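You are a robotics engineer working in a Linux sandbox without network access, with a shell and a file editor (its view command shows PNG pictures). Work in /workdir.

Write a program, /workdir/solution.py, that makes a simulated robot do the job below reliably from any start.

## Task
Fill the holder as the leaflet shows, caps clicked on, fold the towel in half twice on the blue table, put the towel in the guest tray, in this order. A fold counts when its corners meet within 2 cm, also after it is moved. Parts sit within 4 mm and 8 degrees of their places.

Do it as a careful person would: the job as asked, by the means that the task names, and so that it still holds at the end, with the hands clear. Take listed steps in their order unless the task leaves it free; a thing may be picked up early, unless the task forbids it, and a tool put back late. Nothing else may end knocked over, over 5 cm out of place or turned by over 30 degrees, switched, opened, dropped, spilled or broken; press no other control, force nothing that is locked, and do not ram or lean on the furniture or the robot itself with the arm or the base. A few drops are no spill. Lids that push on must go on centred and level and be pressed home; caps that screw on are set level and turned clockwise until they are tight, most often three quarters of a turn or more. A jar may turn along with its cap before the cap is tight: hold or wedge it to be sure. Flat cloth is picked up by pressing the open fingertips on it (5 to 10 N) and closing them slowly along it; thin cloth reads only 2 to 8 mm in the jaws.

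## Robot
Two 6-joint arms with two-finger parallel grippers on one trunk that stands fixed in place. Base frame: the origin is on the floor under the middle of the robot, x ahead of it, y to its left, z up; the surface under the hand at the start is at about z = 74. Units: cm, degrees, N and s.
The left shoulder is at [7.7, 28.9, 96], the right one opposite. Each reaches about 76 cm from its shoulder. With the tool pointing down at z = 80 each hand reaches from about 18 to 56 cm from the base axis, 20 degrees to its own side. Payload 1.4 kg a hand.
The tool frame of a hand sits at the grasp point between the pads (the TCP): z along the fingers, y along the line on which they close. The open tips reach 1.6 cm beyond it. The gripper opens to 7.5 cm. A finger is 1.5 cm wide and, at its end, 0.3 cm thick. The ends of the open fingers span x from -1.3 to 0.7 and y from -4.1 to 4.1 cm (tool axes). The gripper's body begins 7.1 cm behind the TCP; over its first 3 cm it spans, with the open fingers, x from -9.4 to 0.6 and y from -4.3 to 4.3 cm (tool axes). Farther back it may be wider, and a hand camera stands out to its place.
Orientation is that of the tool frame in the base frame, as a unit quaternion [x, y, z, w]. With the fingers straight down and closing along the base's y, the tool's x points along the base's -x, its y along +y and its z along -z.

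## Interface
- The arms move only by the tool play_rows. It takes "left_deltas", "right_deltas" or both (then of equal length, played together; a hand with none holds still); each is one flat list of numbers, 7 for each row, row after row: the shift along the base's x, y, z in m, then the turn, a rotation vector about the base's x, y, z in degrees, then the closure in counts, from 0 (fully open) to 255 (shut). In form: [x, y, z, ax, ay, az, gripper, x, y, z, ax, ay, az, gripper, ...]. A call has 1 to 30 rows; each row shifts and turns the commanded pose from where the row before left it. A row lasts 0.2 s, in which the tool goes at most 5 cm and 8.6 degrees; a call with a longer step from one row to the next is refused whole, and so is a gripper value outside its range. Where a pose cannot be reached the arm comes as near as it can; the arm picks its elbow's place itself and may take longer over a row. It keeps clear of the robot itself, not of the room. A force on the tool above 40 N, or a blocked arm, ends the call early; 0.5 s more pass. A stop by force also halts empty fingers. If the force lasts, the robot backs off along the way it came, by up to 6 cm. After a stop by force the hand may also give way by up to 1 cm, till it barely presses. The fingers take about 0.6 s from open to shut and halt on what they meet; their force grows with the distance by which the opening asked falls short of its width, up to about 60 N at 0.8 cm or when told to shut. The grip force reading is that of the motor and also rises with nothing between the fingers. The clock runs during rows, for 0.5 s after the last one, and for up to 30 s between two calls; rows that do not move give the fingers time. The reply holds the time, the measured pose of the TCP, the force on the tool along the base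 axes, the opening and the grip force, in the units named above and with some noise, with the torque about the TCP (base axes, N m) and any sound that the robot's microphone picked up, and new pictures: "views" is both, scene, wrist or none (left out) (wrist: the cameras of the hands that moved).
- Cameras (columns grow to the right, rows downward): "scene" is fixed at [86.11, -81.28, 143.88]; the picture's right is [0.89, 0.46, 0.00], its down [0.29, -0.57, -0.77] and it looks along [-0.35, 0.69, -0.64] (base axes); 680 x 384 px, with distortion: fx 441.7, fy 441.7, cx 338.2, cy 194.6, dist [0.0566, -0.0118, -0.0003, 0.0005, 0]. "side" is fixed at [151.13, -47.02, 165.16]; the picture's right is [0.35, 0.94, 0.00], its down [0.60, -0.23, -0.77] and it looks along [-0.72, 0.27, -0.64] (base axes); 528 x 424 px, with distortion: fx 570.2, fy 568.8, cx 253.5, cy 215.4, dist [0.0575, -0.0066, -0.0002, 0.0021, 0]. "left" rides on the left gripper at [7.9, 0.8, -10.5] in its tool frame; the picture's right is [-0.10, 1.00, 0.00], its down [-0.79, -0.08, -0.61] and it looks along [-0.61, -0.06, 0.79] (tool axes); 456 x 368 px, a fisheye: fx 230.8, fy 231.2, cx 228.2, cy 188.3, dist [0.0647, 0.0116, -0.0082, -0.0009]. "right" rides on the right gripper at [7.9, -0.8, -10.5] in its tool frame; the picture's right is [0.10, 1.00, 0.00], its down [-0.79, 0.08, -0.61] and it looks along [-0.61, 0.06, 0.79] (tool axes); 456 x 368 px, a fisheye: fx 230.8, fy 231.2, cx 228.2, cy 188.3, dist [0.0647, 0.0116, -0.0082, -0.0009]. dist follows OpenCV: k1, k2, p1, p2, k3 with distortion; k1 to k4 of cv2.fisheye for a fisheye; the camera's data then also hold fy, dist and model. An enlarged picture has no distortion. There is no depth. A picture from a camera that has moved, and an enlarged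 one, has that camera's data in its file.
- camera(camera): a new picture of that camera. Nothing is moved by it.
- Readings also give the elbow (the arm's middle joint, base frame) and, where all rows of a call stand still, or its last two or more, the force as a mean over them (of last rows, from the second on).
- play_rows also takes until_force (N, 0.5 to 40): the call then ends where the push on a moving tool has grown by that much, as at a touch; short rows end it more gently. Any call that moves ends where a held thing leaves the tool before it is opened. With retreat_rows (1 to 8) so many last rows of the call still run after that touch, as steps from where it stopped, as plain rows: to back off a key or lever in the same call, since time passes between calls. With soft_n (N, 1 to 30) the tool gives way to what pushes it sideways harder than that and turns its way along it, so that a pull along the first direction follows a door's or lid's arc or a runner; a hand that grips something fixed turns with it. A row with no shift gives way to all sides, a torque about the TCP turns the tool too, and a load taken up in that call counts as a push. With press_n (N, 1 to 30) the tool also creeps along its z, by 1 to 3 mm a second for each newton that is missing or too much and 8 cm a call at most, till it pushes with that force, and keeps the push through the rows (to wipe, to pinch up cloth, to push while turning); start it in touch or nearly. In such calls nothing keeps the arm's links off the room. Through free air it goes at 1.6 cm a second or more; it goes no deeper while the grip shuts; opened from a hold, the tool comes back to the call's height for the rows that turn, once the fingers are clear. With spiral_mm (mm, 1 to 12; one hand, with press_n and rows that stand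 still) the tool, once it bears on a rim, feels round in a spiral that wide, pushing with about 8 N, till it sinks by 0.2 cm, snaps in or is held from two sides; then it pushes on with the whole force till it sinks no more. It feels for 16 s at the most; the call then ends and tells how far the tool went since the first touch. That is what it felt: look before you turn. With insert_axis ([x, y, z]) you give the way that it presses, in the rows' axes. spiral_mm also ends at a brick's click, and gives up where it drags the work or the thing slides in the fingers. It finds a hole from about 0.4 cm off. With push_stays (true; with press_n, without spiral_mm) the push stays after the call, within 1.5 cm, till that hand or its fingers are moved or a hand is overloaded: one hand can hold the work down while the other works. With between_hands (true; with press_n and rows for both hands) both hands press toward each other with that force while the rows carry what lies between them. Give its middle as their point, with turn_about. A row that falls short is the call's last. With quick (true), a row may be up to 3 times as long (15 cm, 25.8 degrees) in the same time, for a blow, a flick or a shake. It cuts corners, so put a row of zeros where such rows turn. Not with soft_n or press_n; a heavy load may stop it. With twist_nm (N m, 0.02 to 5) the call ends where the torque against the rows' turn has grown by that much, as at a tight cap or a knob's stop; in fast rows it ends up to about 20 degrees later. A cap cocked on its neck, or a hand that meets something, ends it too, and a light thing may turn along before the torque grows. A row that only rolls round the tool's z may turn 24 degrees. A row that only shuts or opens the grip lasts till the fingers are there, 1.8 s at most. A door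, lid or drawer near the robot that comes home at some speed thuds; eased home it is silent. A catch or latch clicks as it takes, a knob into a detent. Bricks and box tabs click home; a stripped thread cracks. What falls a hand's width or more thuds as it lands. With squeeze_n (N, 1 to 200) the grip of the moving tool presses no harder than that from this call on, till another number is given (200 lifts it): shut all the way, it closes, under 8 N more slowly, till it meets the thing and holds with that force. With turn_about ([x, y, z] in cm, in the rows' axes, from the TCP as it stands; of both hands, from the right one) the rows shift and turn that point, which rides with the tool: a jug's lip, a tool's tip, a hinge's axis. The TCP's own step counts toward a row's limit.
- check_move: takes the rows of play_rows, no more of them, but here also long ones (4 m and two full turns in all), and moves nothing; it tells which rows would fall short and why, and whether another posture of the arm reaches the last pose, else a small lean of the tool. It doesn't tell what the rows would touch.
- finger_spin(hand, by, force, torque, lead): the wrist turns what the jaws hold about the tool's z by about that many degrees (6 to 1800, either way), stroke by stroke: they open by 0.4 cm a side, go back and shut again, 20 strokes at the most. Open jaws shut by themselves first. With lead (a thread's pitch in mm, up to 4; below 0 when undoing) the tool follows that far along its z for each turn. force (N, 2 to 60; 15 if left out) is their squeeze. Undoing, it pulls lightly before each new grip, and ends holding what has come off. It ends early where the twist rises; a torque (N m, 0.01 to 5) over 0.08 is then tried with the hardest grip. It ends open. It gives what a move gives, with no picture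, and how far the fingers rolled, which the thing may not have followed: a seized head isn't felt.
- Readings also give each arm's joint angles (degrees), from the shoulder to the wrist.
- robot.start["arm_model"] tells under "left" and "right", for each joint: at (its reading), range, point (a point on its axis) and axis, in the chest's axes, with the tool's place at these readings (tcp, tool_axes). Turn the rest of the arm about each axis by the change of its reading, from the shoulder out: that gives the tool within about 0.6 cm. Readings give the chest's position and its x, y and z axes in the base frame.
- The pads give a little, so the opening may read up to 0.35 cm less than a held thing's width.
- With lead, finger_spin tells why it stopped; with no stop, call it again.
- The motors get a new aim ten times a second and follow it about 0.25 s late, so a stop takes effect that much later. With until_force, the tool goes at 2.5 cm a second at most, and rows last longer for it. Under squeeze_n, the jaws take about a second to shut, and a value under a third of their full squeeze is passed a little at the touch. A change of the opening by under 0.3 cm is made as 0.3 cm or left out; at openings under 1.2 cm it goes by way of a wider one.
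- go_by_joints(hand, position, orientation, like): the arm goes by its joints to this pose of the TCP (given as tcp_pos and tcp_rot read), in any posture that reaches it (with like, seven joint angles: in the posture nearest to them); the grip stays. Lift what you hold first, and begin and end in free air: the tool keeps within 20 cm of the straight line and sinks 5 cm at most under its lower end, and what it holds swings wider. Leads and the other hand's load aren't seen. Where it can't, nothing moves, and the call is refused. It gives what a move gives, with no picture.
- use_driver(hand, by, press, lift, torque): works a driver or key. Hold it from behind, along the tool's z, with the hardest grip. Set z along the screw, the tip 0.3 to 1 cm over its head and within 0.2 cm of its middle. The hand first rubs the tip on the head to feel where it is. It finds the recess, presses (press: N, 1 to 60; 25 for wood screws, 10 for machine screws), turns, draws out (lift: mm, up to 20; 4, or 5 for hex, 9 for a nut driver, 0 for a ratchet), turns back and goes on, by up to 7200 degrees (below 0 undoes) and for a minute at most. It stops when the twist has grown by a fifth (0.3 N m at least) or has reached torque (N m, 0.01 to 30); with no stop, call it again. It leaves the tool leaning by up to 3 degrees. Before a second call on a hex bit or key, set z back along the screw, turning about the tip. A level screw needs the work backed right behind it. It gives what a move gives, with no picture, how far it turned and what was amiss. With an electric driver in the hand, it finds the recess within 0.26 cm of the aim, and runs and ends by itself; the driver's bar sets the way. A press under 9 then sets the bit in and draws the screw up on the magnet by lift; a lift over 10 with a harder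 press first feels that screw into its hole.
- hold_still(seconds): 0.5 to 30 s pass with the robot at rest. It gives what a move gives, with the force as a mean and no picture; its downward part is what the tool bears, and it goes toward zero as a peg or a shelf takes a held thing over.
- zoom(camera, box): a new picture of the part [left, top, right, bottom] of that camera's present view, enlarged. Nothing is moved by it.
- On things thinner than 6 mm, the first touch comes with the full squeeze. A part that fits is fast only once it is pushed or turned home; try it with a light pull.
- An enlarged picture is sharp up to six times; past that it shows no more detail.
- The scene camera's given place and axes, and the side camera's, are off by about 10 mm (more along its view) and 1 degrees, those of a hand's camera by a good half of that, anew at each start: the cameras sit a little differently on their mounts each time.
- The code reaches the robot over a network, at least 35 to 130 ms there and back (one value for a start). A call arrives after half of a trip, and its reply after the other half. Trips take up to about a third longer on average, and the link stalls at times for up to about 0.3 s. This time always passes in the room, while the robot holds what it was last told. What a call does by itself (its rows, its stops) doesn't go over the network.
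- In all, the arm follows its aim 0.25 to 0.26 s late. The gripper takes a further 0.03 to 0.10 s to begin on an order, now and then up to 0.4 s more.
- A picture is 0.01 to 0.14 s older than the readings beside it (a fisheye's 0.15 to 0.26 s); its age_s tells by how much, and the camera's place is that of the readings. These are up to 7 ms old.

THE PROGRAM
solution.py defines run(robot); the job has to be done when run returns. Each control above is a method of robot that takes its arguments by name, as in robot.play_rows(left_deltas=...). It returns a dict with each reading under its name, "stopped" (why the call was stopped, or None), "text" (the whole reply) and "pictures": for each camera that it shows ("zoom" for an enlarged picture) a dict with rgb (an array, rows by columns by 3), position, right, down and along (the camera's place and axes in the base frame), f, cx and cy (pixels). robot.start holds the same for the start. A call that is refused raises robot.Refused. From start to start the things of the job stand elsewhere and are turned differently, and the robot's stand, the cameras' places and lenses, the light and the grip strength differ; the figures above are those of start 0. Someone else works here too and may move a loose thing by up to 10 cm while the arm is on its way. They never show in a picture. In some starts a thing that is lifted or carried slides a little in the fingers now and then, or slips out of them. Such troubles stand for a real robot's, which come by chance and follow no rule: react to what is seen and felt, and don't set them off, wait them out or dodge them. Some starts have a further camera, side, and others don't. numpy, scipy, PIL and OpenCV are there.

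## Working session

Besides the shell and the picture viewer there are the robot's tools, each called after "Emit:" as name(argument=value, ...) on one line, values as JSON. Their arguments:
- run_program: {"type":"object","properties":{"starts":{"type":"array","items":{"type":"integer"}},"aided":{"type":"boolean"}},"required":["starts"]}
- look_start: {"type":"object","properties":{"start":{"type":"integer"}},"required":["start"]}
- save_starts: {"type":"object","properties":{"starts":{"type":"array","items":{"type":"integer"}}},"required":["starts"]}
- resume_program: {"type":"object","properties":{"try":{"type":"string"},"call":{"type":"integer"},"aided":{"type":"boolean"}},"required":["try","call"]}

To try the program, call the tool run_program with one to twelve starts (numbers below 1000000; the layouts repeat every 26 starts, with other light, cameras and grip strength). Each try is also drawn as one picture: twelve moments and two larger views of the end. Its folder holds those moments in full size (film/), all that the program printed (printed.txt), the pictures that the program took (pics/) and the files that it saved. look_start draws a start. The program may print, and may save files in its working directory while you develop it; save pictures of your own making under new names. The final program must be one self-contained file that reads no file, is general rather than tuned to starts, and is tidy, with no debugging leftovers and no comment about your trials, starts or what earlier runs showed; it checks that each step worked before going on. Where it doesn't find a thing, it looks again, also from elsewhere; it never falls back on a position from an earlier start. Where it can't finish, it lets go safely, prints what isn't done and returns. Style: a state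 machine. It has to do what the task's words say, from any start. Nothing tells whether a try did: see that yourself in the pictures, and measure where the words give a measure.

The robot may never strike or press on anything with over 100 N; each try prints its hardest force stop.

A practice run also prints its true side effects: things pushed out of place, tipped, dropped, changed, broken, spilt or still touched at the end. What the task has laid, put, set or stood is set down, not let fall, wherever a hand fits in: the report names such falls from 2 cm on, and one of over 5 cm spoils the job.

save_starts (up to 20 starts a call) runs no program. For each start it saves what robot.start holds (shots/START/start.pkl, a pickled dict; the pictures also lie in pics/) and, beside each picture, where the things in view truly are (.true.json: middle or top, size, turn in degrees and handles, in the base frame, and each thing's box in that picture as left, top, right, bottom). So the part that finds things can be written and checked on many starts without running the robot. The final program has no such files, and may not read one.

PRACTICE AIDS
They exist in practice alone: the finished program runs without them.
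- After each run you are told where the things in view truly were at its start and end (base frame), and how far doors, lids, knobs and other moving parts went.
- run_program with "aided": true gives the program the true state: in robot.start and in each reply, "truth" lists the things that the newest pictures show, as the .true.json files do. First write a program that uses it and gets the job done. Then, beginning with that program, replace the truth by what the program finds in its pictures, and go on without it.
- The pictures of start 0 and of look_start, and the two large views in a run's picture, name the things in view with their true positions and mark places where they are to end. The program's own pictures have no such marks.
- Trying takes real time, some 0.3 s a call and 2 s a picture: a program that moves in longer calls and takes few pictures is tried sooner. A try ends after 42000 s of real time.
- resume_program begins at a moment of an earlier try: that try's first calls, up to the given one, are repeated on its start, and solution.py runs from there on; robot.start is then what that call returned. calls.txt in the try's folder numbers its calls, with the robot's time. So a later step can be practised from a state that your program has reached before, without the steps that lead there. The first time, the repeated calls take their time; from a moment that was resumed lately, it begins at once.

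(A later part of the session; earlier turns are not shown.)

```bash
cd /workdir && cat src/f_holder.py
```

```text
# ---------------------------------------------------------------------------------------------
# Looking round, and carrying bottles and caps
# ---------------------------------------------------------------------------------------------

# The fingers' slant against a thing's own axis, and their tilt in the room that the table allows.
SLANTS = (-135, -90, -46, -40, -32, -22, -12, 0, 10, 20, 30, 38, 45, 50, 52.5, 54.5, 60, 65, 90, 135)
TILT_RANGE = (-46, 65)
SWIVELS = np.arange(-105, 106, 15)
CAMERA_ON_TOOL = np.array([7.9, 0, -10.5])
FREE_SIGHT = np.array([-0.26, 0, 0.965])
CAP_SEAT = 6.2
# Where the load is first set on a rim, along and across the hand's heading: a soft wrist slides it ahead.
STARTS = ((-0.22, 0, 0), (-0.22, 0.3, 0), (-0.22, -0.3, 0))


def in_sight(poses, target):
    """Whether the hand's camera sees the target past the robot's body."""
    return body_gap(np.linspace(place(poses @ shift(CAMERA_ON_TOOL)), target, 16, axis=-2)).min(-1) > 0.5


def viewpoints(arm, target, distances=(22, 28, 35)):
    """Free poses, with their joint angles, from which the hand's camera sees the target past the fingers."""
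    swivel, tilt, roll, distance = grid([-70, -35, 0, 35, 70], [-30, -15, 0, 20, 40], [-45, 0, 45], distances).T
    poses = tool_pose(target, arm.heading_to(target) + swivel, tilt, roll)
    poses = poses @ shift(-CAMERA_ON_TOOL - np.outer(distance, FREE_SIGHT))
    angles, slack = arm.reach(poses)
    poses, angles = poses[slack > 4], angles[slack > 4]
    free = (arm.room(angles) > 1.5) & in_sight(poses, target)
    return poses[free], angles[free]


def look_at(arm, target, distances=(22, 28, 35), novelty=1.0, steep=0.0):
    """Looks at a point from a posture that is near at hand yet unlike the earlier ones."""
    poses, angles = viewpoints(arm, target, distances)
    earlier = np.array([shot[1] for shot in arm.calibration.shots[arm.hand]])
    news = norm((angles[:, None] - earlier) * (1.5, 1.5, 1.5, 1, 1, 0.6)).min(1)
    slant = np.degrees(np.arccos(unit(place(poses @ shift(CAMERA_ON_TOOL)) - target)[:, 2]))
    for index in np.argsort(0.3 * norm(angles - arm.angles) - novelty * np.minimum(news, 70) + steep * slant)[:3]:
        try:
            arm.route(angles[index])
        except Trouble:
            continue
        arm.travel(poses[index], FULL_OPENING if arm.load is None else None)
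        return arm.look()
    return None


def look_with_either(arms, target, novelty, steep=0.0):
    """A picture of a point by the hand that is better placed for it, or none."""
    for arm in sorted(arms, key=lambda arm: abs(norm(target[:2] - arm.linkage.base[:2]) - 25)):
        if len(viewpoints(arm, target)[0]) or norm(place(arm.other.pose) - target) < 35:
            arm.other.park()
            arm.rise()
            view = look_at(arm, target, (28, 34, 40) if steep else (22, 28, 35), novelty, steep)
            if view:
                return [view]
    return []


def grasp_on(kind, slant):
    """The tool's pose in a thing's axes: a bottle is held by its far end, a cap with the very tips."""
    flip = 180.0 * (abs(slant) > 90)
    slant = wrap(slant - flip)
    sine, cosine = np.sin(np.radians(slant)), np.cos(np.radians(slant))
    if kind == CAP:
        height, back = 0.4 + 0.65 * abs(sine) + 1.6 * cosine, 0.9 * sine
    else:
        height, back = np.where(abs(slant) > 47, 4.9, 4.3), 0.55 * sine
    middle = middle_of(kind)
    return shift(middle) @ turn(1, flip) @ tool_pose(np.stack([-back, 0 * back, height], -1) - middle, 0, slant)


def stances(arm, foot, attitude, heading=None):
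    """Headings and attitudes under which a thing can be gripped; a thing yet to be laid points away."""
    around = arm.heading_to(foot) + SWIVELS
    if attitude != 90:
        return grid(np.r_[around, 0, 90 * arm.linkage.side], [attitude])
    if heading is None:
        return np.r_[grid(around[abs(SWIVELS) < 80], [90]), grid(around[abs(SWIVELS) > 100], [-90])]
    return np.array([[heading, 90], [heading + 180, -90]])


def grasp_options(arms, kind, foot, margin, skip, attitude=0, heading=None):
    """For each hand and slant, the cheapest stance in which the hand can come down on a thing here."""
    options = {}
    for arm in arms:
        choices = np.array([(slant, *stance) for slant in SLANTS for stance in stances(arm, foot, attitude, heading)
                            if TILT_RANGE[0] <= wrap(slant - stance[1]) <= TILT_RANGE[1]])
        slant, headings, attitudes = choices.T
        poses = resting(kind, foot, headings, attitudes) @ grasp_on(kind, slant)
        rise = CEILING + 1.5 - foot[2] if foot[2] < CEILING - 3 else 4.5
        angles, slack = arm.reach(raised(poses, np.linspace(0, 1, 5)[:, None] * rise))
        slack = np.minimum(slack[:3].min(0), slack.min(0) + 1.2)
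        usable = np.flatnonzero(slack > 0.6)
        if not len(usable):
            continue
        opening = width_of(kind) + margin
        centres, radii = arm.balls(angles[:, usable], opening, loaded=False)
        things = np.minimum(arm.scene.gap(centres, skip), centres[..., 2] - TABLE_Z + 0.2 + 9 * (radii < 1.3)) - radii
        things = things.min((0, 2))
        body, least = (arm.body_room(angles[:, usable], opening, guard).min(0) for guard in (0.9, 0.2))
        towel = (arm.scene.heap_gap(centres[0]) - radii).min(-1)
        costs = (1.5 / np.clip(things, 0.1, 2.5) + 0.5 / np.clip(body, 0.1, 2) + 12 * np.clip(0.1 - body, 0, 1)
                 + 0.8 * np.clip(1 - towel, 0, 4)
                 + 6 / np.clip(slack[usable], 1, 12) + abs(wrap(slant - attitudes)[usable] - 5) / 25
                 + abs(wrap(headings[usable] - arm.heading_to(foot))) / 90
                 + 6 * ~in_sight(raised(poses[usable], 2.0), foot + UP))
        for index in np.argsort(-costs):
            if things[index] > 0.3 and least[index] > 0.1:
                options[arm, slant[usable[index]]] = (costs[index], choices[usable[index], 1:])
    return options


class Carry:
    """One way to take a thing from where it rests to a target: hand, slant and both stances."""

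    def __init__(self, thing, key, pick, target, put, final):
        self.thing, (self.arm, self.slant), self.target, self.final = thing, key, target, final
        self.cost, self.pick, self.put = pick[0] + put[0], pick[1], put[1]
        self.setbacks, self.snaps = 0, self.arm.link.snaps

    @property
    def snapped(self):
        return self.thing.kind == CAP and self.final and self.arm.link.snaps > self.snaps


def pick_options(arms, thing):
    scene = arms[0].scene
    return grasp_options(arms, thing.kind, scene.foot(thing), 2.4, [thing], thing.attitude, scene.heading(thing))


def cheapest_carry(thing, picks, target, puts, final=False):
    carries = [Carry(thing, key, picks[key], target, puts[key], final) for key in picks if key in puts]
    return min(carries, key=lambda way: way.cost, default=None)


def relay(arms, thing, picks, puts=None, attitude=0):
    """A carry to a free place on the table; with `puts`, one from which another grasp reaches the goal."""
    scene = arms[0].scene
    spots = grid(np.arange(24, 66, 3), np.arange(-30, 60, 3), [TABLE_Z])
    room = np.minimum(scene.gap(spots + UP, [thing]), scene.heap_gap(spots + UP)) - 2.5 * (attitude == 90)
    free = (room > 3.5) & (scene.inset(spots) > 5)
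    awkward = -2 * np.minimum(room, 7)
    for options in (picks, puts) if puts else (picks,):
        usual = [abs(norm(spots[:, :2] - arm.linkage.base[:2]) - (26 if attitude else 42 + 0.3 * slant))
                 for arm, slant in options if attitude or abs(slant) < 90]
        awkward = awkward + np.maximum(np.min(usual or [0], 0), 2 if attitude else 6)
    best, tried = None, []
    for target in spots[free][np.argsort(awkward[free])]:
        if all(norm(target - other) > 4 for other in tried):
            tried.append(target)
            there = grasp_options(arms, thing.kind, target, 2.4, [thing], attitude)
            way = cheapest_carry(thing, picks, target, there)
            onward = cheapest_carry(thing, there, None, puts) if puts else way
            if way and onward and (best is None or way.cost + onward.cost < best.cost):
                way.cost += onward.cost
                best = way
        if len(tried) >= (8 if best else 30):
            break
    return best


def plan_carry(arms, thing, target, bottle):
    """The best next carry of a thing toward its target: straight there, or by way of the table."""
    picks, puts = pick_options(arms, thing), grasp_options(arms, thing.kind, target, 1.0, [thing, bottle])
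    if not picks or not puts:
        return None
    way = cheapest_carry(thing, picks, target, puts, True)
    if way is None or way.cost > 14:
        other = relay(arms, thing, picks, puts)
        way = other if way is None or (other and other.cost < way.cost - 2) else way
    if way is None and thing.attitude:
        way = relay(arms, thing, picks) or relay(arms, thing, picks, puts, 90) or relay(arms, thing, picks, None, 90)
    return way


def pick_up(way):
    """Comes down on a thing, looking on the way, grips it and lifts it."""
    arm, thing, scene = way.arm, way.thing, way.arm.scene
    opening, planned = width_of(thing.kind) + 2.4, scene.foot(thing)
    lay, attitude = scene.heading(thing), thing.attitude
    nominal = grasp_on(thing.kind, way.slant)

    def grasp():
        turned = wrap(scene.heading(thing) - lay) * (attitude == 90)
        moved = norm(scene.foot(thing) - planned) > 1.5 or abs(turned) > 20 or thing.attitude != attitude
        if moved or thing not in scene.things:
            raise Trouble(f'the {NAMES[thing.kind]} is not as it was seen before')
        return resting(thing.kind, scene.foot(thing), way.pick[0] + turned, way.pick[1]) @ nominal

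    arm.other.park()
    views = [] if in_sight(raised(grasp(), 2.0), planned + UP) else [look_at(arm, planned, novelty=0)]
    arm.travel(arm.lifted(grasp(), opening), opening)
    views.append(arm.look())
    arm.approach(raised(grasp(), 3.5 if attitude == 90 else 2.0))
    views.append(arm.look())
    if not any(view and scene.shows(view, thing) for view in views):
        scene.lose(thing, planned)
    arm.approach(grasp(), 1.0)
    arm.look()
    if norm(arm.miss(grasp())) > 0.25:
        arm.line(grasp())
    arm.grip(0, squeeze_n=45 if thing.kind == CAP else 30)
    if abs(arm.gap - width_of(thing.kind) + 0.15) > 0.5:
        gap = arm.gap
        arm.grip(opening)
        scene.lose(thing, planned)
        raise Trouble(f'the fingers closed to {gap} cm on the {NAMES[thing.kind]}')
    error = difference(np.eye(4), inverse(arm.pose) @ grasp())
    arm.load, arm.grasp = thing, twist(error * (1, 0, 1, 0, 1, 0)) @ inverse(nominal)
    scene.things.remove(thing)
    arm.rise()
    check_load(arm)


def check_load(arm):
    """Looks whether the held thing is still there and whether it has slid down between the fingers."""
    kind, view = arm.load.kind, arm.look()
    if arm.gap < width_of(kind) - 0.9:
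        raise Trouble(f'the {NAMES[kind]} has left the fingers')
    held = arm.pose @ arm.grasp
    freedom = np.c_[[-UP, 0.02 * arm.pose[:3, 1]], np.zeros((2, 3))]
    fits = [fit_outline(view, shape_of(kind), raised(held, -slide), freedom, 0.5) for slide in (0, 0.6, 1.2)]
    pose, quality, spread = max(fits, key=lambda fit: np.linalg.eigvalsh(fit[2])[0])
    slide = held[2, 3] - pose[2, 3]
    plain_to_see = unit(view.eye - place(held))[2] < 0.9 and quality > 0.25 and np.linalg.eigvalsh(spread)[0] > 3
    if plain_to_see and 0.25 < abs(slide) < 1.5:
        arm.grasp = inverse(arm.pose) @ raised(held, -slide)


def let_go(arm, margin=1.0):
    arm.grip(width_of(arm.load.kind) + margin)
    arm.load = None


def load_foot(arm):
    return place(arm.pose @ arm.grasp)


def bring(way, target):
    """Carries the load over a target, which may change with each look. Gives the pose at an offset from it."""
    arm, planned = way.arm, target()

    def over(offset):
        if norm(target() - planned) > 2:
            raise Trouble('the holder has been moved')
        return resting(arm.load.kind, target() + offset, *way.put) @ inverse(arm.grasp)

    arm.travel(arm.lifted(over(3.5 * UP), arm.gap))
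    check_load(arm)
    return over


def set_down(way):
    arm, kind = way.arm, way.thing.kind
    over = bring(way, lambda: way.target)
    arm.approach(over(1.5 * UP))
    arm.line(over(-0.3 * UP), 0.5)
    middle = carry(arm.pose @ arm.grasp, middle_of(kind))
    thing = arm.scene.add(kind, middle, 1.3, 1.0, *way.put)
    thing.failures, thing.votes = way.thing.failures, 1
    let_go(arm, 2.4)
    arm.rise()
    arm.look()


def feel_round(way, pose_at, middle):
    """Bears lightly on the rim and feels round its middle in a growing spiral. Tells whether the load has sunk in.

    The spiral is kept centred against the slide that a soft wrist gives. A cap that sinks far off lies beside the neck.
    """
    arm, heights, ahead, slide, spiral = way.arm, [], level(way.put[0]), 0.0, [0 * UP]
    arm.line(pose_at(0 * UP), 0.4)
    for stroke in range(7):
        miss = load_foot(arm) - middle
        heights.append(miss[2])
        if way.snapped or heights[-1] < np.clip(max(heights) - 0.45, -0.65 + 0.1 * (stroke > 0), -0.38):
            return way.snapped or arm.load.kind != CAP or norm(miss[:2]) < 0.7
        slide = np.clip(slide + 0.7 * (miss - spiral[-1]) @ ahead, -0.8, 0.8)
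        turns = stroke + np.arange(1, 7) / 6
        spiral = carry(turn(2, way.put[0]), level(180 - 270 * turns) * (1, 1.5, 0) * (0.3 + 0.1 * turns[:, None]))
        if stroke < 6:
            arm.pass_by([pose_at(offset - slide * ahead) for offset in spiral])
    return False


def fit_in(way, target, depth):
    """Lowers the load into (or over) an opening of this depth. Gives the pose in which it would be home."""
    arm, over = way.arm, bring(way, target)
    for start in carry(turn(2, way.put[0]), STARTS) + depth * UP:
        arm.approach(over(start + 1.5 * UP))
        arm.look()
        arm.approach(over(start + 0.6 * UP), 0.7)
        sunk = feel_round(way, lambda offset: over(start + offset - 1.1 * UP), target() + depth * UP)
        arm.scene.renew_holder(sigma=0.15)
        if sunk:
            arm.line(over((depth - 1) * UP), 0.5)
            return over(0 * UP)
        arm.line(arm.lifted(over(start + 3 * UP), arm.gap))
        check_load(arm)
    raise Trouble(f'the {NAMES[arm.load.kind]} does not go into its place')


def seat_bottle(way):
    arm, scene, kind = way.arm, way.arm.scene, way.thing.kind
    arm.line(raised(fit_in(way, lambda: scene.hole(kind), HOLDER_TOP - SEAT_Z), -0.1), 0.5)
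    scene.add(kind, scene.hole(kind), 2.0, 0.15).seated = True
    let_go(arm)
    arm.rise()
    arm.look()


def press_cap(way, bottle):
    """Sets the cap over the neck and bears down on it, harder and harder, till it snaps."""
    arm, scene = way.arm, way.arm.scene
    fit_in(way, lambda: scene.foot(bottle) + CAP_SEAT * UP, 1.0)
    touching, foot, force = arm.read_pose, load_foot(arm), 0
    while force < 34 and not way.snapped and norm(load_foot(arm) - foot) < 0.5 + 0.065 * force:
        harder = force + (10 if force == 0 else 5)
        arm.push(touching, foot, (force, harder))
        force = harder
    if force:
        arm.push(touching, foot, (force, 0))
    scene.renew_holder()
    if not way.snapped:
        raise Trouble(f'the cap does not snap onto the {NAMES[bottle.kind]}')
    bottle.capped = True
    let_go(arm)
    arm.rise()
    arm.look()
```

```bash
cd /workdir && cat src/b_vision.py
```

```text
# ---------------------------------------------------------------------------------------------
# Pictures
# ---------------------------------------------------------------------------------------------

GREEN, ORANGE, BLUE, PINK, PURPLE, WHITE, TABLE, YELLOW, BROWN, OTHER, DARK, UNSEEN = range(12)
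BOTTLES = (GREEN, ORANGE, BLUE, PINK, PURPLE)
CAP = WHITE
NAMES = ('shampoo', 'hair oil', 'body wash', 'lotion', 'talc', 'cap')

# Each colour is a segment in the plane of log(R/G) and log(B/G), counted from the table's blue.
PALETTE = ((GREEN, (-0.20, -0.50), (-0.65, -0.68)), (GREEN, (-0.25, -0.35), (-0.55, -0.60)),
           (ORANGE, (0.66, -0.80), (0.85, -1.45)), (BLUE, (-0.33, 0.20), (-0.65, 0.33)),
           (PINK, (0.60, -0.04), (0.85, 0.05)), (PURPLE, (0.45, 0.27), (0.62, 0.46)),
           (WHITE, (0.19, -0.20), (0.27, -0.33)), (TABLE, (-0.06, 0.03), (0.04, -0.04)),
           (YELLOW, (0.39, -0.75), (0.50, -1.60)), (BROWN, (0.52, -0.36), (0.58, -0.66)),
           (OTHER, (0.30, -0.48), (0.34, -0.56)))
RING_COLOURS = ((GREEN, TABLE), (ORANGE, BROWN), (BLUE, TABLE), (PINK, PURPLE), (PURPLE, PINK, TABLE))

# Round things as (radius, height) from their foot.
BODY = ((1.45, 0.0), (1.6, 0.2), (1.6, 5.6), (1.28, 6.2))
NECK = ((0.72, 6.2), (0.72, 7.0), (0.57, 7.2))
SHAKER = ((1.45, 0.0), (1.6, 0.2), (1.6, 6.2), (1.5, 6.6))
LID = ((1.25, 0.0), (1.25, 1.55), (1.1, 1.7))
RING = ((2.2, 0.0),)
CIRCLE = level(np.arange(0.0, 360.0, 10.0))


def colour_table():
    chroma = grid(*[(np.arange(256) - 128) / 64] * 2)
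    distance = np.full((len(chroma), DARK), 9.0)
    for colour, start, end in PALETTE:
        along = np.subtract(end, start)
        share = np.clip((chroma - start) @ along / (along @ along), 0, 1)
        distance[:, colour] = np.minimum(distance[:, colour], norm(chroma - start - share[:, None] * along))
    return distance.argmin(1).astype(np.uint8).reshape(256, 256)


COLOUR_TABLE = colour_table()


class View:
    """A picture with its lens, its camera's pose and a colour label for each pixel."""

    def __init__(self, picture, blue=None):
        u, _, vt = np.linalg.svd(np.c_[picture['right'], picture['down'], picture['along']])
        self.given = shift(picture['position'])
        self.given[:3, :3] = u @ vt
        self.pose = self.given
        self.focal = np.array([picture['f'], picture.get('fy', picture['f'])], float)
        self.centre = np.array([picture['cx'], picture['cy']], float)
        self.fisheye = picture.get('model') == 'fisheye'
        self.k = np.zeros(5) if picture.get('dist') is None else np.array(picture['dist'], float)
        self.image = cv2.GaussianBlur(picture['rgb'].astype(np.float32), (0, 0), 0.7)
        self.size = np.array(self.image.shape[1::-1])
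        logs, light = np.log(self.image + 4), self.image.max(-1)
        chroma = logs[..., ::2] - logs[..., 1:2]
        self.blue = self.table_blue(chroma[::3, ::3].reshape(-1, 2), light[::3, ::3].ravel(), blue)
        index = np.clip((chroma - self.blue[:2]) * 64 + 128.5, 0, 255).astype(np.uint8)
        self.labels = COLOUR_TABLE[index[..., 0], index[..., 1]]
        dull = np.isin(self.labels, (WHITE, OTHER))
        dark = (light < self.blue[2] * np.where(dull, 0.62, 0.22)).astype(np.uint8)
        thick = cv2.morphologyEx(dark, cv2.MORPH_OPEN, np.ones((4, 4), np.uint8)) & dark
        if self.fisheye:
            # A small dark patch on its own is the shaded side of something white, not a part of the robot.
            _, patches, stats, _ = cv2.connectedComponentsWithStats(dark)
            small = (stats[:, 4] < 1000) & (np.bincount(patches.ravel(), thick.ravel()) > 0)
            dark[small[patches] & (self.labels == WHITE) & (light > 0.2 * self.blue[2])] = 0
        self.labels[dark > 0] = OTHER
        self.labels[thick & dark > 0] = DARK

    @staticmethod
    def table_blue(chroma, light, known):
        """Chroma and brightness of the table in this picture: the reference for all colours."""
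        guess = np.array([-0.21, 0.18, 105.0]) if known is None else known
        near = (norm(chroma - guess[:2]) < (0.2 if known is None else 0.06)) & (light > 40)
        if near.mean() < (0.03 if known is None else 0.08):
            return guess
        for _ in range(5):
            middle = np.median(chroma[near], 0)
            near = (norm(chroma - middle) < 0.09) & (light > 40)
        return np.r_[middle, np.median(light[near])]

    @property
    def eye(self):
        return self.pose[:3, 3]

    def scale(self, point):
        """Pixels to the cm at that point."""
        return self.focal[0] / norm(point - self.eye)

    def project(self, points):
        local = (np.asarray(points, float) - self.eye) @ self.pose[:3, :3]
        k, side = self.k, local[..., :2]
        if self.fisheye:
            radius = norm(side) + 1e-9
            angle = np.minimum(np.arctan2(radius, local[..., 2]), 1.5)
            xy = side * (angle * np.polyval(np.r_[k[::-1], 1], angle ** 2) / radius)[..., None]
        else:
            xy = self.distort(np.clip(side / np.maximum(local[..., 2:], 1e-3), -9, 9))
        return xy * self.focal + self.centre

    def distort(self, xy):
        k, square = self.k, np.minimum((xy ** 2).sum(-1, keepdims=True), 2)
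        radial = 1 + square * (k[0] + square * (k[1] + square * k[4]))
        return xy * (radial + 2 * (xy @ k[[3, 2]])[..., None]) + square * k[[3, 2]]

    def bearing(self, pixels):
        """Unit vectors in the camera's own axes."""
        seen = (np.asarray(pixels, float) - self.centre) / self.focal
        if self.fisheye:
            radius = angle = norm(seen)[..., None] + 1e-9
            for _ in range(8):
                angle = radius / np.polyval(np.r_[self.k[::-1], 1], angle ** 2)
            return np.concatenate([seen / radius * np.sin(angle), np.cos(angle)], -1)
        xy = seen
        for _ in range(6):
            xy = xy + seen - self.distort(xy)
        return unit(np.concatenate([xy, np.ones_like(xy[..., :1])], -1))

    def ray(self, pixels):
        return self.bearing(pixels) @ self.pose[:3, :3].T

    def on_plane(self, pixels, z):
        ray = self.ray(pixels)
        return self.eye + ray * (z - self.eye[2]) / ray[..., 2:]

    @staticmethod
    def sample(image, pixels, fill=0, blend=cv2.INTER_LINEAR):
        flat = np.asarray(pixels, np.float32).reshape(-1, 2)
        rows = np.resize(flat, (len(flat) // 512 + 1, 512, 2))
        values = cv2.remap(image, rows, None, blend, borderMode=cv2.BORDER_CONSTANT, borderValue=(fill,) * 3)
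        return values.reshape(-1, *image.shape[2:])[:len(flat)].reshape(np.shape(pixels)[:-1] + image.shape[2:])

    def label(self, pixels):
        return self.sample(self.labels, pixels, UNSEEN, cv2.INTER_NEAREST)

    def label_at(self, points):
        return self.label(self.project(points))

    def hull(self, points):
        return cv2.convexHull(self.project(points).astype(np.float32))[:, 0]


def solid(profile):
    return np.concatenate([CIRCLE * radius + height * UP for radius, height in profile])


def shape_of(kind):
    """Parts of a thing, each as profile, colours and the height under which it is ignored."""
    if kind == CAP:
        return [(LID, (WHITE,), -1)]
    if kind == PURPLE:
        return [(SHAKER, (PURPLE, WHITE), -1)]
    return [(BODY, (kind, WHITE) + (BROWN,) * (kind == ORANGE), -1), (NECK, (WHITE,), -1)]


def middle_of(kind):
    return UP * (0.85 if kind == CAP else 3.3)


def width_of(kind):
    return 2.5 if kind == CAP else 3.2


def resting(kind, foot, heading=0.0, attitude=0.0):
    """The pose of a thing over this point, tipped toward the heading by the attitude (0: it stands)."""
    middle, angle = middle_of(kind), np.radians(attitude)
    height = middle[2] * abs(np.cos(angle)) + width_of(kind) / 2 * abs(np.sin(angle))
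    return raised(shift(foot), height) @ turn(2, heading) @ turn(1, attitude) @ shift(-middle)


def hulls_of(view, shape, pose):
    return [view.hull(carry(pose, solid(profile))) for profile, _, _ in shape]


def inside(polygon, pixels, margin=0.0):
    """Which pixels lie in a convex polygon that has been grown by the margin."""
    sides = np.roll(polygon, -1, 0) - polygon
    outward = unit(np.c_[sides[:, 1], -sides[:, 0]])
    return ((pixels[:, None] - polygon) * outward).sum(-1).max(1) < margin


def silhouette(view, profile, pose, count):
    """Evenly spread points on a part's outline, in its own axes, and their normals in the picture."""
    points = solid(profile)
    pixels = view.project(carry(pose, points))
    start = cv2.convexHull(pixels.astype(np.float32), returnPoints=False)[:, 0]
    end = np.roll(start, -1)
    sides = pixels[end] - pixels[start]
    way = np.r_[0, np.cumsum(norm(sides) + 1e-9)]
    steps = (np.arange(count) + 0.5) / count * way[-1]
    k = np.searchsorted(way, steps) - 1
    share = ((steps - way[k]) / (way[k + 1] - way[k]))[:, None]
    return points[start[k]] * (1 - share) + points[end[k]] * share, unit(np.c_[sides[k, 1], -sides[k, 0]])


def find_edges(view, pixels, normals, reach, colours):
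    """How far along each normal the given colours end, and how clear that edge is (0 to 1)."""
    step = max(0.5, reach / 14)
    width = max(2, round(2.5 / step))
    count = int(reach / step) + width + 3
    way = np.arange(-count, count + 1) * step
    lines = pixels[:, None] + normals[:, None] * way[:, None]
    labels = view.label(lines)
    kernel = np.r_[np.ones(width), 0, -np.ones(width)] / width
    drop, plain = (ndimage.correlate1d(np.isin(labels, some).astype(float), kernel, axis=1, mode='nearest')
                   * (abs(way) <= reach) for some in (colours, colours[:1]))
    drop = np.where(drop.max(1, keepdims=True) > 0.7, drop, np.maximum(drop, plain))
    hidden = ndimage.correlate1d((labels >= DARK).astype(float), np.maximum(-kernel, 0), axis=1, mode='nearest')
    best = (drop * (1 - 0.4 * (way / reach) ** 2)).argmax(1)
    slope = norm(np.gradient(view.sample(view.image, lines), axis=1))
    offset = way[best]
    for _ in range(3):
        weight = slope ** 2 * np.exp(-0.5 * ((way - offset[:, None]) / max(1.5, step * 1.2)) ** 2) + 1e-9
        offset = weight @ way / weight.sum(1)
    row = np.arange(len(pixels))
    return offset, np.clip((drop[row, best] - 0.4) / 0.4, 0, 1) * (hidden[row, best] < 0.6)


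def trace(view, shape, pose, reach, covers):
    """A thing's visible outline: its points, their normals, the measured pixels and their weights."""
    hulls, found = hulls_of(view, shape, pose), []
    for index, (profile, colours, floor) in enumerate(shape):
        points, normals = silhouette(view, profile, pose, 24 if index else 48)
        pixels = view.project(carry(pose, points))
        keep = points[:, 2] > floor
        for hull in list(covers) + hulls[index + 1:]:
            keep &= ~inside(hull, pixels, 1.5)
        if keep.any():
            offset, weight = find_edges(view, pixels[keep], normals[keep], reach, colours)
            found.append((points[keep], normals[keep], pixels[keep] + normals[keep] * offset[:, None], weight))
    return [np.concatenate(column) for column in zip(*found)]


def fit_outline(view, shape, pose, freedom, reach, covers=()):
    """Moves a thing within the given freedoms (steps of one sigma) till its outline fits the picture.

    Gives the pose, the share of the outline that fits, and the sum of the normals' outer products.
    """
    freedom = np.asarray(freedom, float)
    scale = view.scale(place(pose))
    amounts, nudges = np.zeros(len(freedom)), np.eye(len(freedom)) * 1e-3
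    for pixels_off in (max(reach * scale, 3), max(reach * scale / 2.5, 2.5), max(0.12 * scale, 2)):
        outline = trace(view, shape, stepped(pose, amounts @ freedom), pixels_off, covers)
        if not outline or outline[3].sum() < 4:
            return pose, 0.0, np.zeros((2, 2))
        points, normals, measured, clear = outline
        misses = [((view.project(carry(stepped(pose, (amounts + nudge) @ freedom), points)) - measured)
                   * normals).sum(1) for nudge in np.vstack([0 * amounts, nudges])]
        slopes, change = (np.array(misses[1:]) - misses[0]).T / 1e-3, 0 * amounts
        for widen in (3, 2, 1, 1, 1, 1):
            miss = misses[0] + slopes @ change
            weight = clear / (1 + (miss / (widen * max(pixels_off / 3, 0.8))) ** 2) ** 2
            normal = slopes.T @ (slopes * weight[:, None]) + np.eye(len(amounts))
            change = -np.linalg.solve(normal, amounts + slopes.T @ (weight * misses[0]))
        amounts = amounts + change
    good = clear * (abs(misses[0] + slopes @ change) < max(1.1, 0.09 * scale))
    return stepped(pose, amounts @ freedom), good.sum() / max(len(good), 24), (normals * good[:, None]).T @ normals


def spot(view, shape, pose, reach, covers=()):
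    """Fits an outline by sliding it across the line of sight; a thing that lies is turned as well."""
    sight = unit(place(pose) - view.eye)
    across = unit(np.cross(sight, view.pose[:3, 1]))
    freedom = np.c_[5 * np.array([across, np.cross(sight, across)]), np.zeros((2, 3))]
    if abs(pose[2, 2]) < 0.5:
        freedom = np.r_[freedom, [[0, 0, 0, 0, 0, 15]]]
    return fit_outline(view, shape, pose, freedom, reach, covers)


def end_vote(view, kind, pose):
    """Looks at the end that faces the camera: 1 if it suits this pose, -1 if it is the other end, else 0.

    The foot of a cap shows its dark bore, the top of the shaker its six holes.
    """
    top = (view.eye - place(pose)) @ pose[:3, 2] > 0
    centre = middle_of(kind) * 2 * top
    sight = view.eye - carry(pose, centre)
    sharpness = unit(sight) @ pose[:3, 2] * (1 if top else -1) * view.focal[0] / norm(sight)
    pixels = view.project(carry(pose, CIRCLE * np.array([0.4, 0.68, 0.8, 1.05])[:, None, None] + centre))
    if kind not in (CAP, PURPLE) or sharpness < (4 if kind == CAP else 6) or np.mean(view.label(pixels[3]) == kind) < 0.9:
        return 0
    light = np.log(view.sample(view.image, pixels).sum(-1) + 9)
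    if kind == CAP:
        bore = np.median(light[3]) - np.median(light[0])
        marked = int(bore > 0.28) - int(abs(bore) < 0.1)
        return -marked if top else marked
    holes = abs(np.fft.rfft(light[1:3])[:, 6]).max() / 18
    marked = int(holes > 0.035) - int(holes < 0.02)
    return marked if top else -marked


def best_match(view, kind, pose, reach):
    """Slides a thing's mask over the labels near its pose: the best pose and its score."""
    scale = view.scale(place(pose))
    hulls = hulls_of(view, shape_of(kind), pose)
    corners, zoom = np.concatenate(hulls), min(1, 5 / scale)
    rim = max(2, round(0.5 * scale * zoom))
    origin = corners.min(0) - (rim + 1) / zoom
    size = np.ceil((corners.max(0) - origin) * zoom + rim + 2).astype(int)
    if size.max() > 200 or size.min() < 5:
        return pose, -1.0
    masks = [cv2.fillConvexPoly(np.zeros(size[::-1], np.uint8), np.round((hull - origin) * zoom * 16).astype(np.int32),
                                1, shift=4) for hull in hulls]
    whole = np.max(masks, 0)
    inner = cv2.dilate(whole, np.ones((3, 3), np.uint8)) if rim > 2 else whole
    around = cv2.dilate(whole, cv2.getStructuringElement(cv2.MORPH_ELLIPSE, (2 * rim + 1,) * 2)) > inner
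    span = int(reach * scale * zoom) + 1
    window = np.stack(np.meshgrid(np.arange(-span, size[0] + span), np.arange(-span, size[1] + span)), -1)
    labels = view.label(window / zoom + origin)

    def cover(mask, values):
        table = np.array([values.get(colour, 0) for colour in range(UNSEEN + 1)], np.float32)
        return cv2.matchTemplate(table[labels], mask.astype(np.float32), cv2.TM_CCORR) / max(mask.sum(), 1)

    if kind == CAP:
        nearby = {WHITE: 1.2, YELLOW: 0.8, OTHER: 0.6, BROWN: 0.4, DARK: 0.3, UNSEEN: 0.3}
        score = cover(whole, {WHITE: 1}) - cover(around, {**dict.fromkeys(BOTTLES, 0.2), **nearby})
    else:
        body = masks[0] > masks[1] if len(masks) > 1 else whole
        shades = {kind: 1, WHITE: 0.8, DARK: 0.3, OTHER: 0.3, BROWN: 0.9 * (kind == ORANGE)}
        score = (np.minimum(cover(body, {kind: 2.5, BROWN: shades[BROWN]}), cover(body, shades))
                 - cover(around, {kind: 1.2, WHITE: 0.45, OTHER: 0.25, BROWN: 0.4}))
        if len(masks) > 1:
            score -= 0.25 * (1 - cover(masks[1], {WHITE: 1, OTHER: 0.7}))
    row, column = np.unravel_index(score.argmax(), score.shape)
    middle = carry(pose, middle_of(kind))
    moved = view.on_plane(view.project(middle) + np.array([column - span, row - span]) / zoom, middle[2])
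    return shift(moved - middle) @ pose, float(score[row, column])


class Sighting:
    """A thing found in a picture, refined from a rough pose with the score of its mask."""

    def __init__(self, view, kind, pose, score):
        self.kind, self.height = kind, carry(pose, middle_of(kind))[2]
        pose, self.fit, self.spread = spot(view, shape_of(kind), pose, 0.5)
        self.pixel, self.quality = view.project(carry(pose, middle_of(kind))), self.fit * score
        self.heading, self.attitude = (azimuth(pose[:3, 2]), 90) if pose[2, 2] < 0.5 else (0, 0)

    def point(self, view):
        return view.on_plane(self.pixel, self.height)


def detect(view, kind, fallen=False):
    """All things of a kind that stand on the table or, if they may have fallen, lie there."""
    _, _, stats, centres = cv2.connectedComponentsWithStats((view.labels == kind).astype(np.uint8))
    found, reach = [], 1.2 if kind == CAP else 3
    for area, centre in zip(stats[1:, 4], centres[1:]):
        if area < 8 or view.ray(centre)[2] > -0.12:
            continue
        point = view.on_plane(centre, TABLE_Z + middle_of(kind)[2])
        if norm(point[:2] - (25, 0)) > 85 or not 1.5 < area / view.scale(point) ** 2 < (14 if kind == CAP else 70):
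            continue
        matches = [best_match(view, kind, shift(at_height(point, TABLE_Z)), reach)]
        if fallen and view.scale(point) * width_of(kind) > (16 if kind == CAP else 12):
            foot = at_height(view.on_plane(centre, TABLE_Z + width_of(kind) / 2), TABLE_Z)
            lying = [best_match(view, kind, resting(kind, foot, heading, 90), reach) for heading in range(0, 360, 15)]
            matches += sorted(lying, key=lambda match: -match[1])[:4]
        sightings = [Sighting(view, kind, pose, score) for pose, score in matches if score > (0.3 if fallen else 0.42)]
        found += [sighting for sighting in sightings if sighting.fit > 0.4]
    found.sort(key=lambda sighting: sighting.attitude / 900 - sighting.quality)
    apart = 2 if kind == CAP else 4
    return [sighting for index, sighting in enumerate(found)
            if all(norm(sighting.point(view) - better.point(view)) > apart for better in found[:index])]


def match_plan(views, z, template, centre, reach, yaws, cell=0.5):
    """Searches for a flat pattern at height z. Gives x, y, yaw and the score of the best place.

    The template lists groups of points, each with the worth of the colours that may show there.
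    """
    margin = int(max(norm(points).max() for points, _ in template) / cell) + 2
    count = 2 * int(reach / cell) + 1
    axis = (np.arange(count + 2 * margin) - margin - count // 2) * cell
    cells = grid(axis + centre[0], axis + centre[1], [z])
    labels = np.array([view.label_at(cells) for view in views])
    seen = np.maximum((labels < DARK).sum(0), 1)
    maps = []
    for _, values in template:
        table = np.array([values.get(colour, 0) for colour in range(UNSEEN + 1)], np.float32)
        maps.append((table[labels].sum(0) / seen).astype(np.float32).reshape(len(axis), -1))
    best = np.array([0, 0, 0, -np.inf])
    for yaw in yaws:
        score = np.zeros((count, count), np.float32)
        for (points, _), worth in zip(template, maps):
            steps = np.round(points @ turn(2, yaw)[:2, :2].T / cell).astype(int) + margin
            score += sum(worth[i:i + count, j:j + count] for i, j in steps) / len(points)
        score = cv2.GaussianBlur(score, (3, 3), 0.6)
        i, j = np.unravel_index(score.argmax(), score.shape)
        if score[i, j] > best[3]:
            best = np.array([centre[0] + axis[i + margin], centre[1] + axis[j + margin], yaw, score[i, j]])
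    return best[:3], best[3]


def fingertip(lights, guess, reach=34, fine=4):
    """The pixel of the very end of a finger: it is what stays dark in all pictures of its camera."""
    left, top = int(guess[0]) - reach, int(guess[1]) - reach
    patches = np.array([light[top:top + 3 * reach, left:left + 2 * reach] for light in lights])
    brightest, light = (cv2.resize(patch, None, fx=fine, fy=fine, interpolation=cv2.INTER_CUBIC)
                        for patch in (patches.max(0), patches.mean(0)))
    for darkness in (0.85, 0.7, 0.55):
        _, blobs = cv2.connectedComponents((brightest < darkness).astype(np.uint8))
        sizes = np.bincount(blobs[-1], minlength=2)[1:]
        finger = blobs == sizes.argmax() + 1
        row = finger.any(1).argmax()
        if sizes.any() and row >= 5 * fine and finger[row:row + 6 * fine].sum() <= 45 * fine ** 2:
            break
    else:
        return None
    column = int(np.flatnonzero(finger[row]).mean())
    corner = np.array([max(0, column - 7 * fine), row - 4 * fine])
    window = np.s_[corner[1]:row + 7 * fine, corner[0]:column + 7 * fine]
    near = cv2.dilate(finger.astype(np.uint8), np.ones((4 * fine + 1,) * 2, np.uint8))[window] > 0
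    light = light[window]
    rows, columns = np.nonzero(near & (light < (np.median(light[~near]) + np.median(light[finger[window]])) / 2))
    end = rows <= rows.min() + 2 * fine
    tip = rows.min() + np.searchsorted(np.cumsum(np.bincount(rows[end] - rows.min())), fine * fine)
    return (corner + [columns[end].mean() + 0.5, tip + 0.5]) / fine - 0.5 + [left, top]
```

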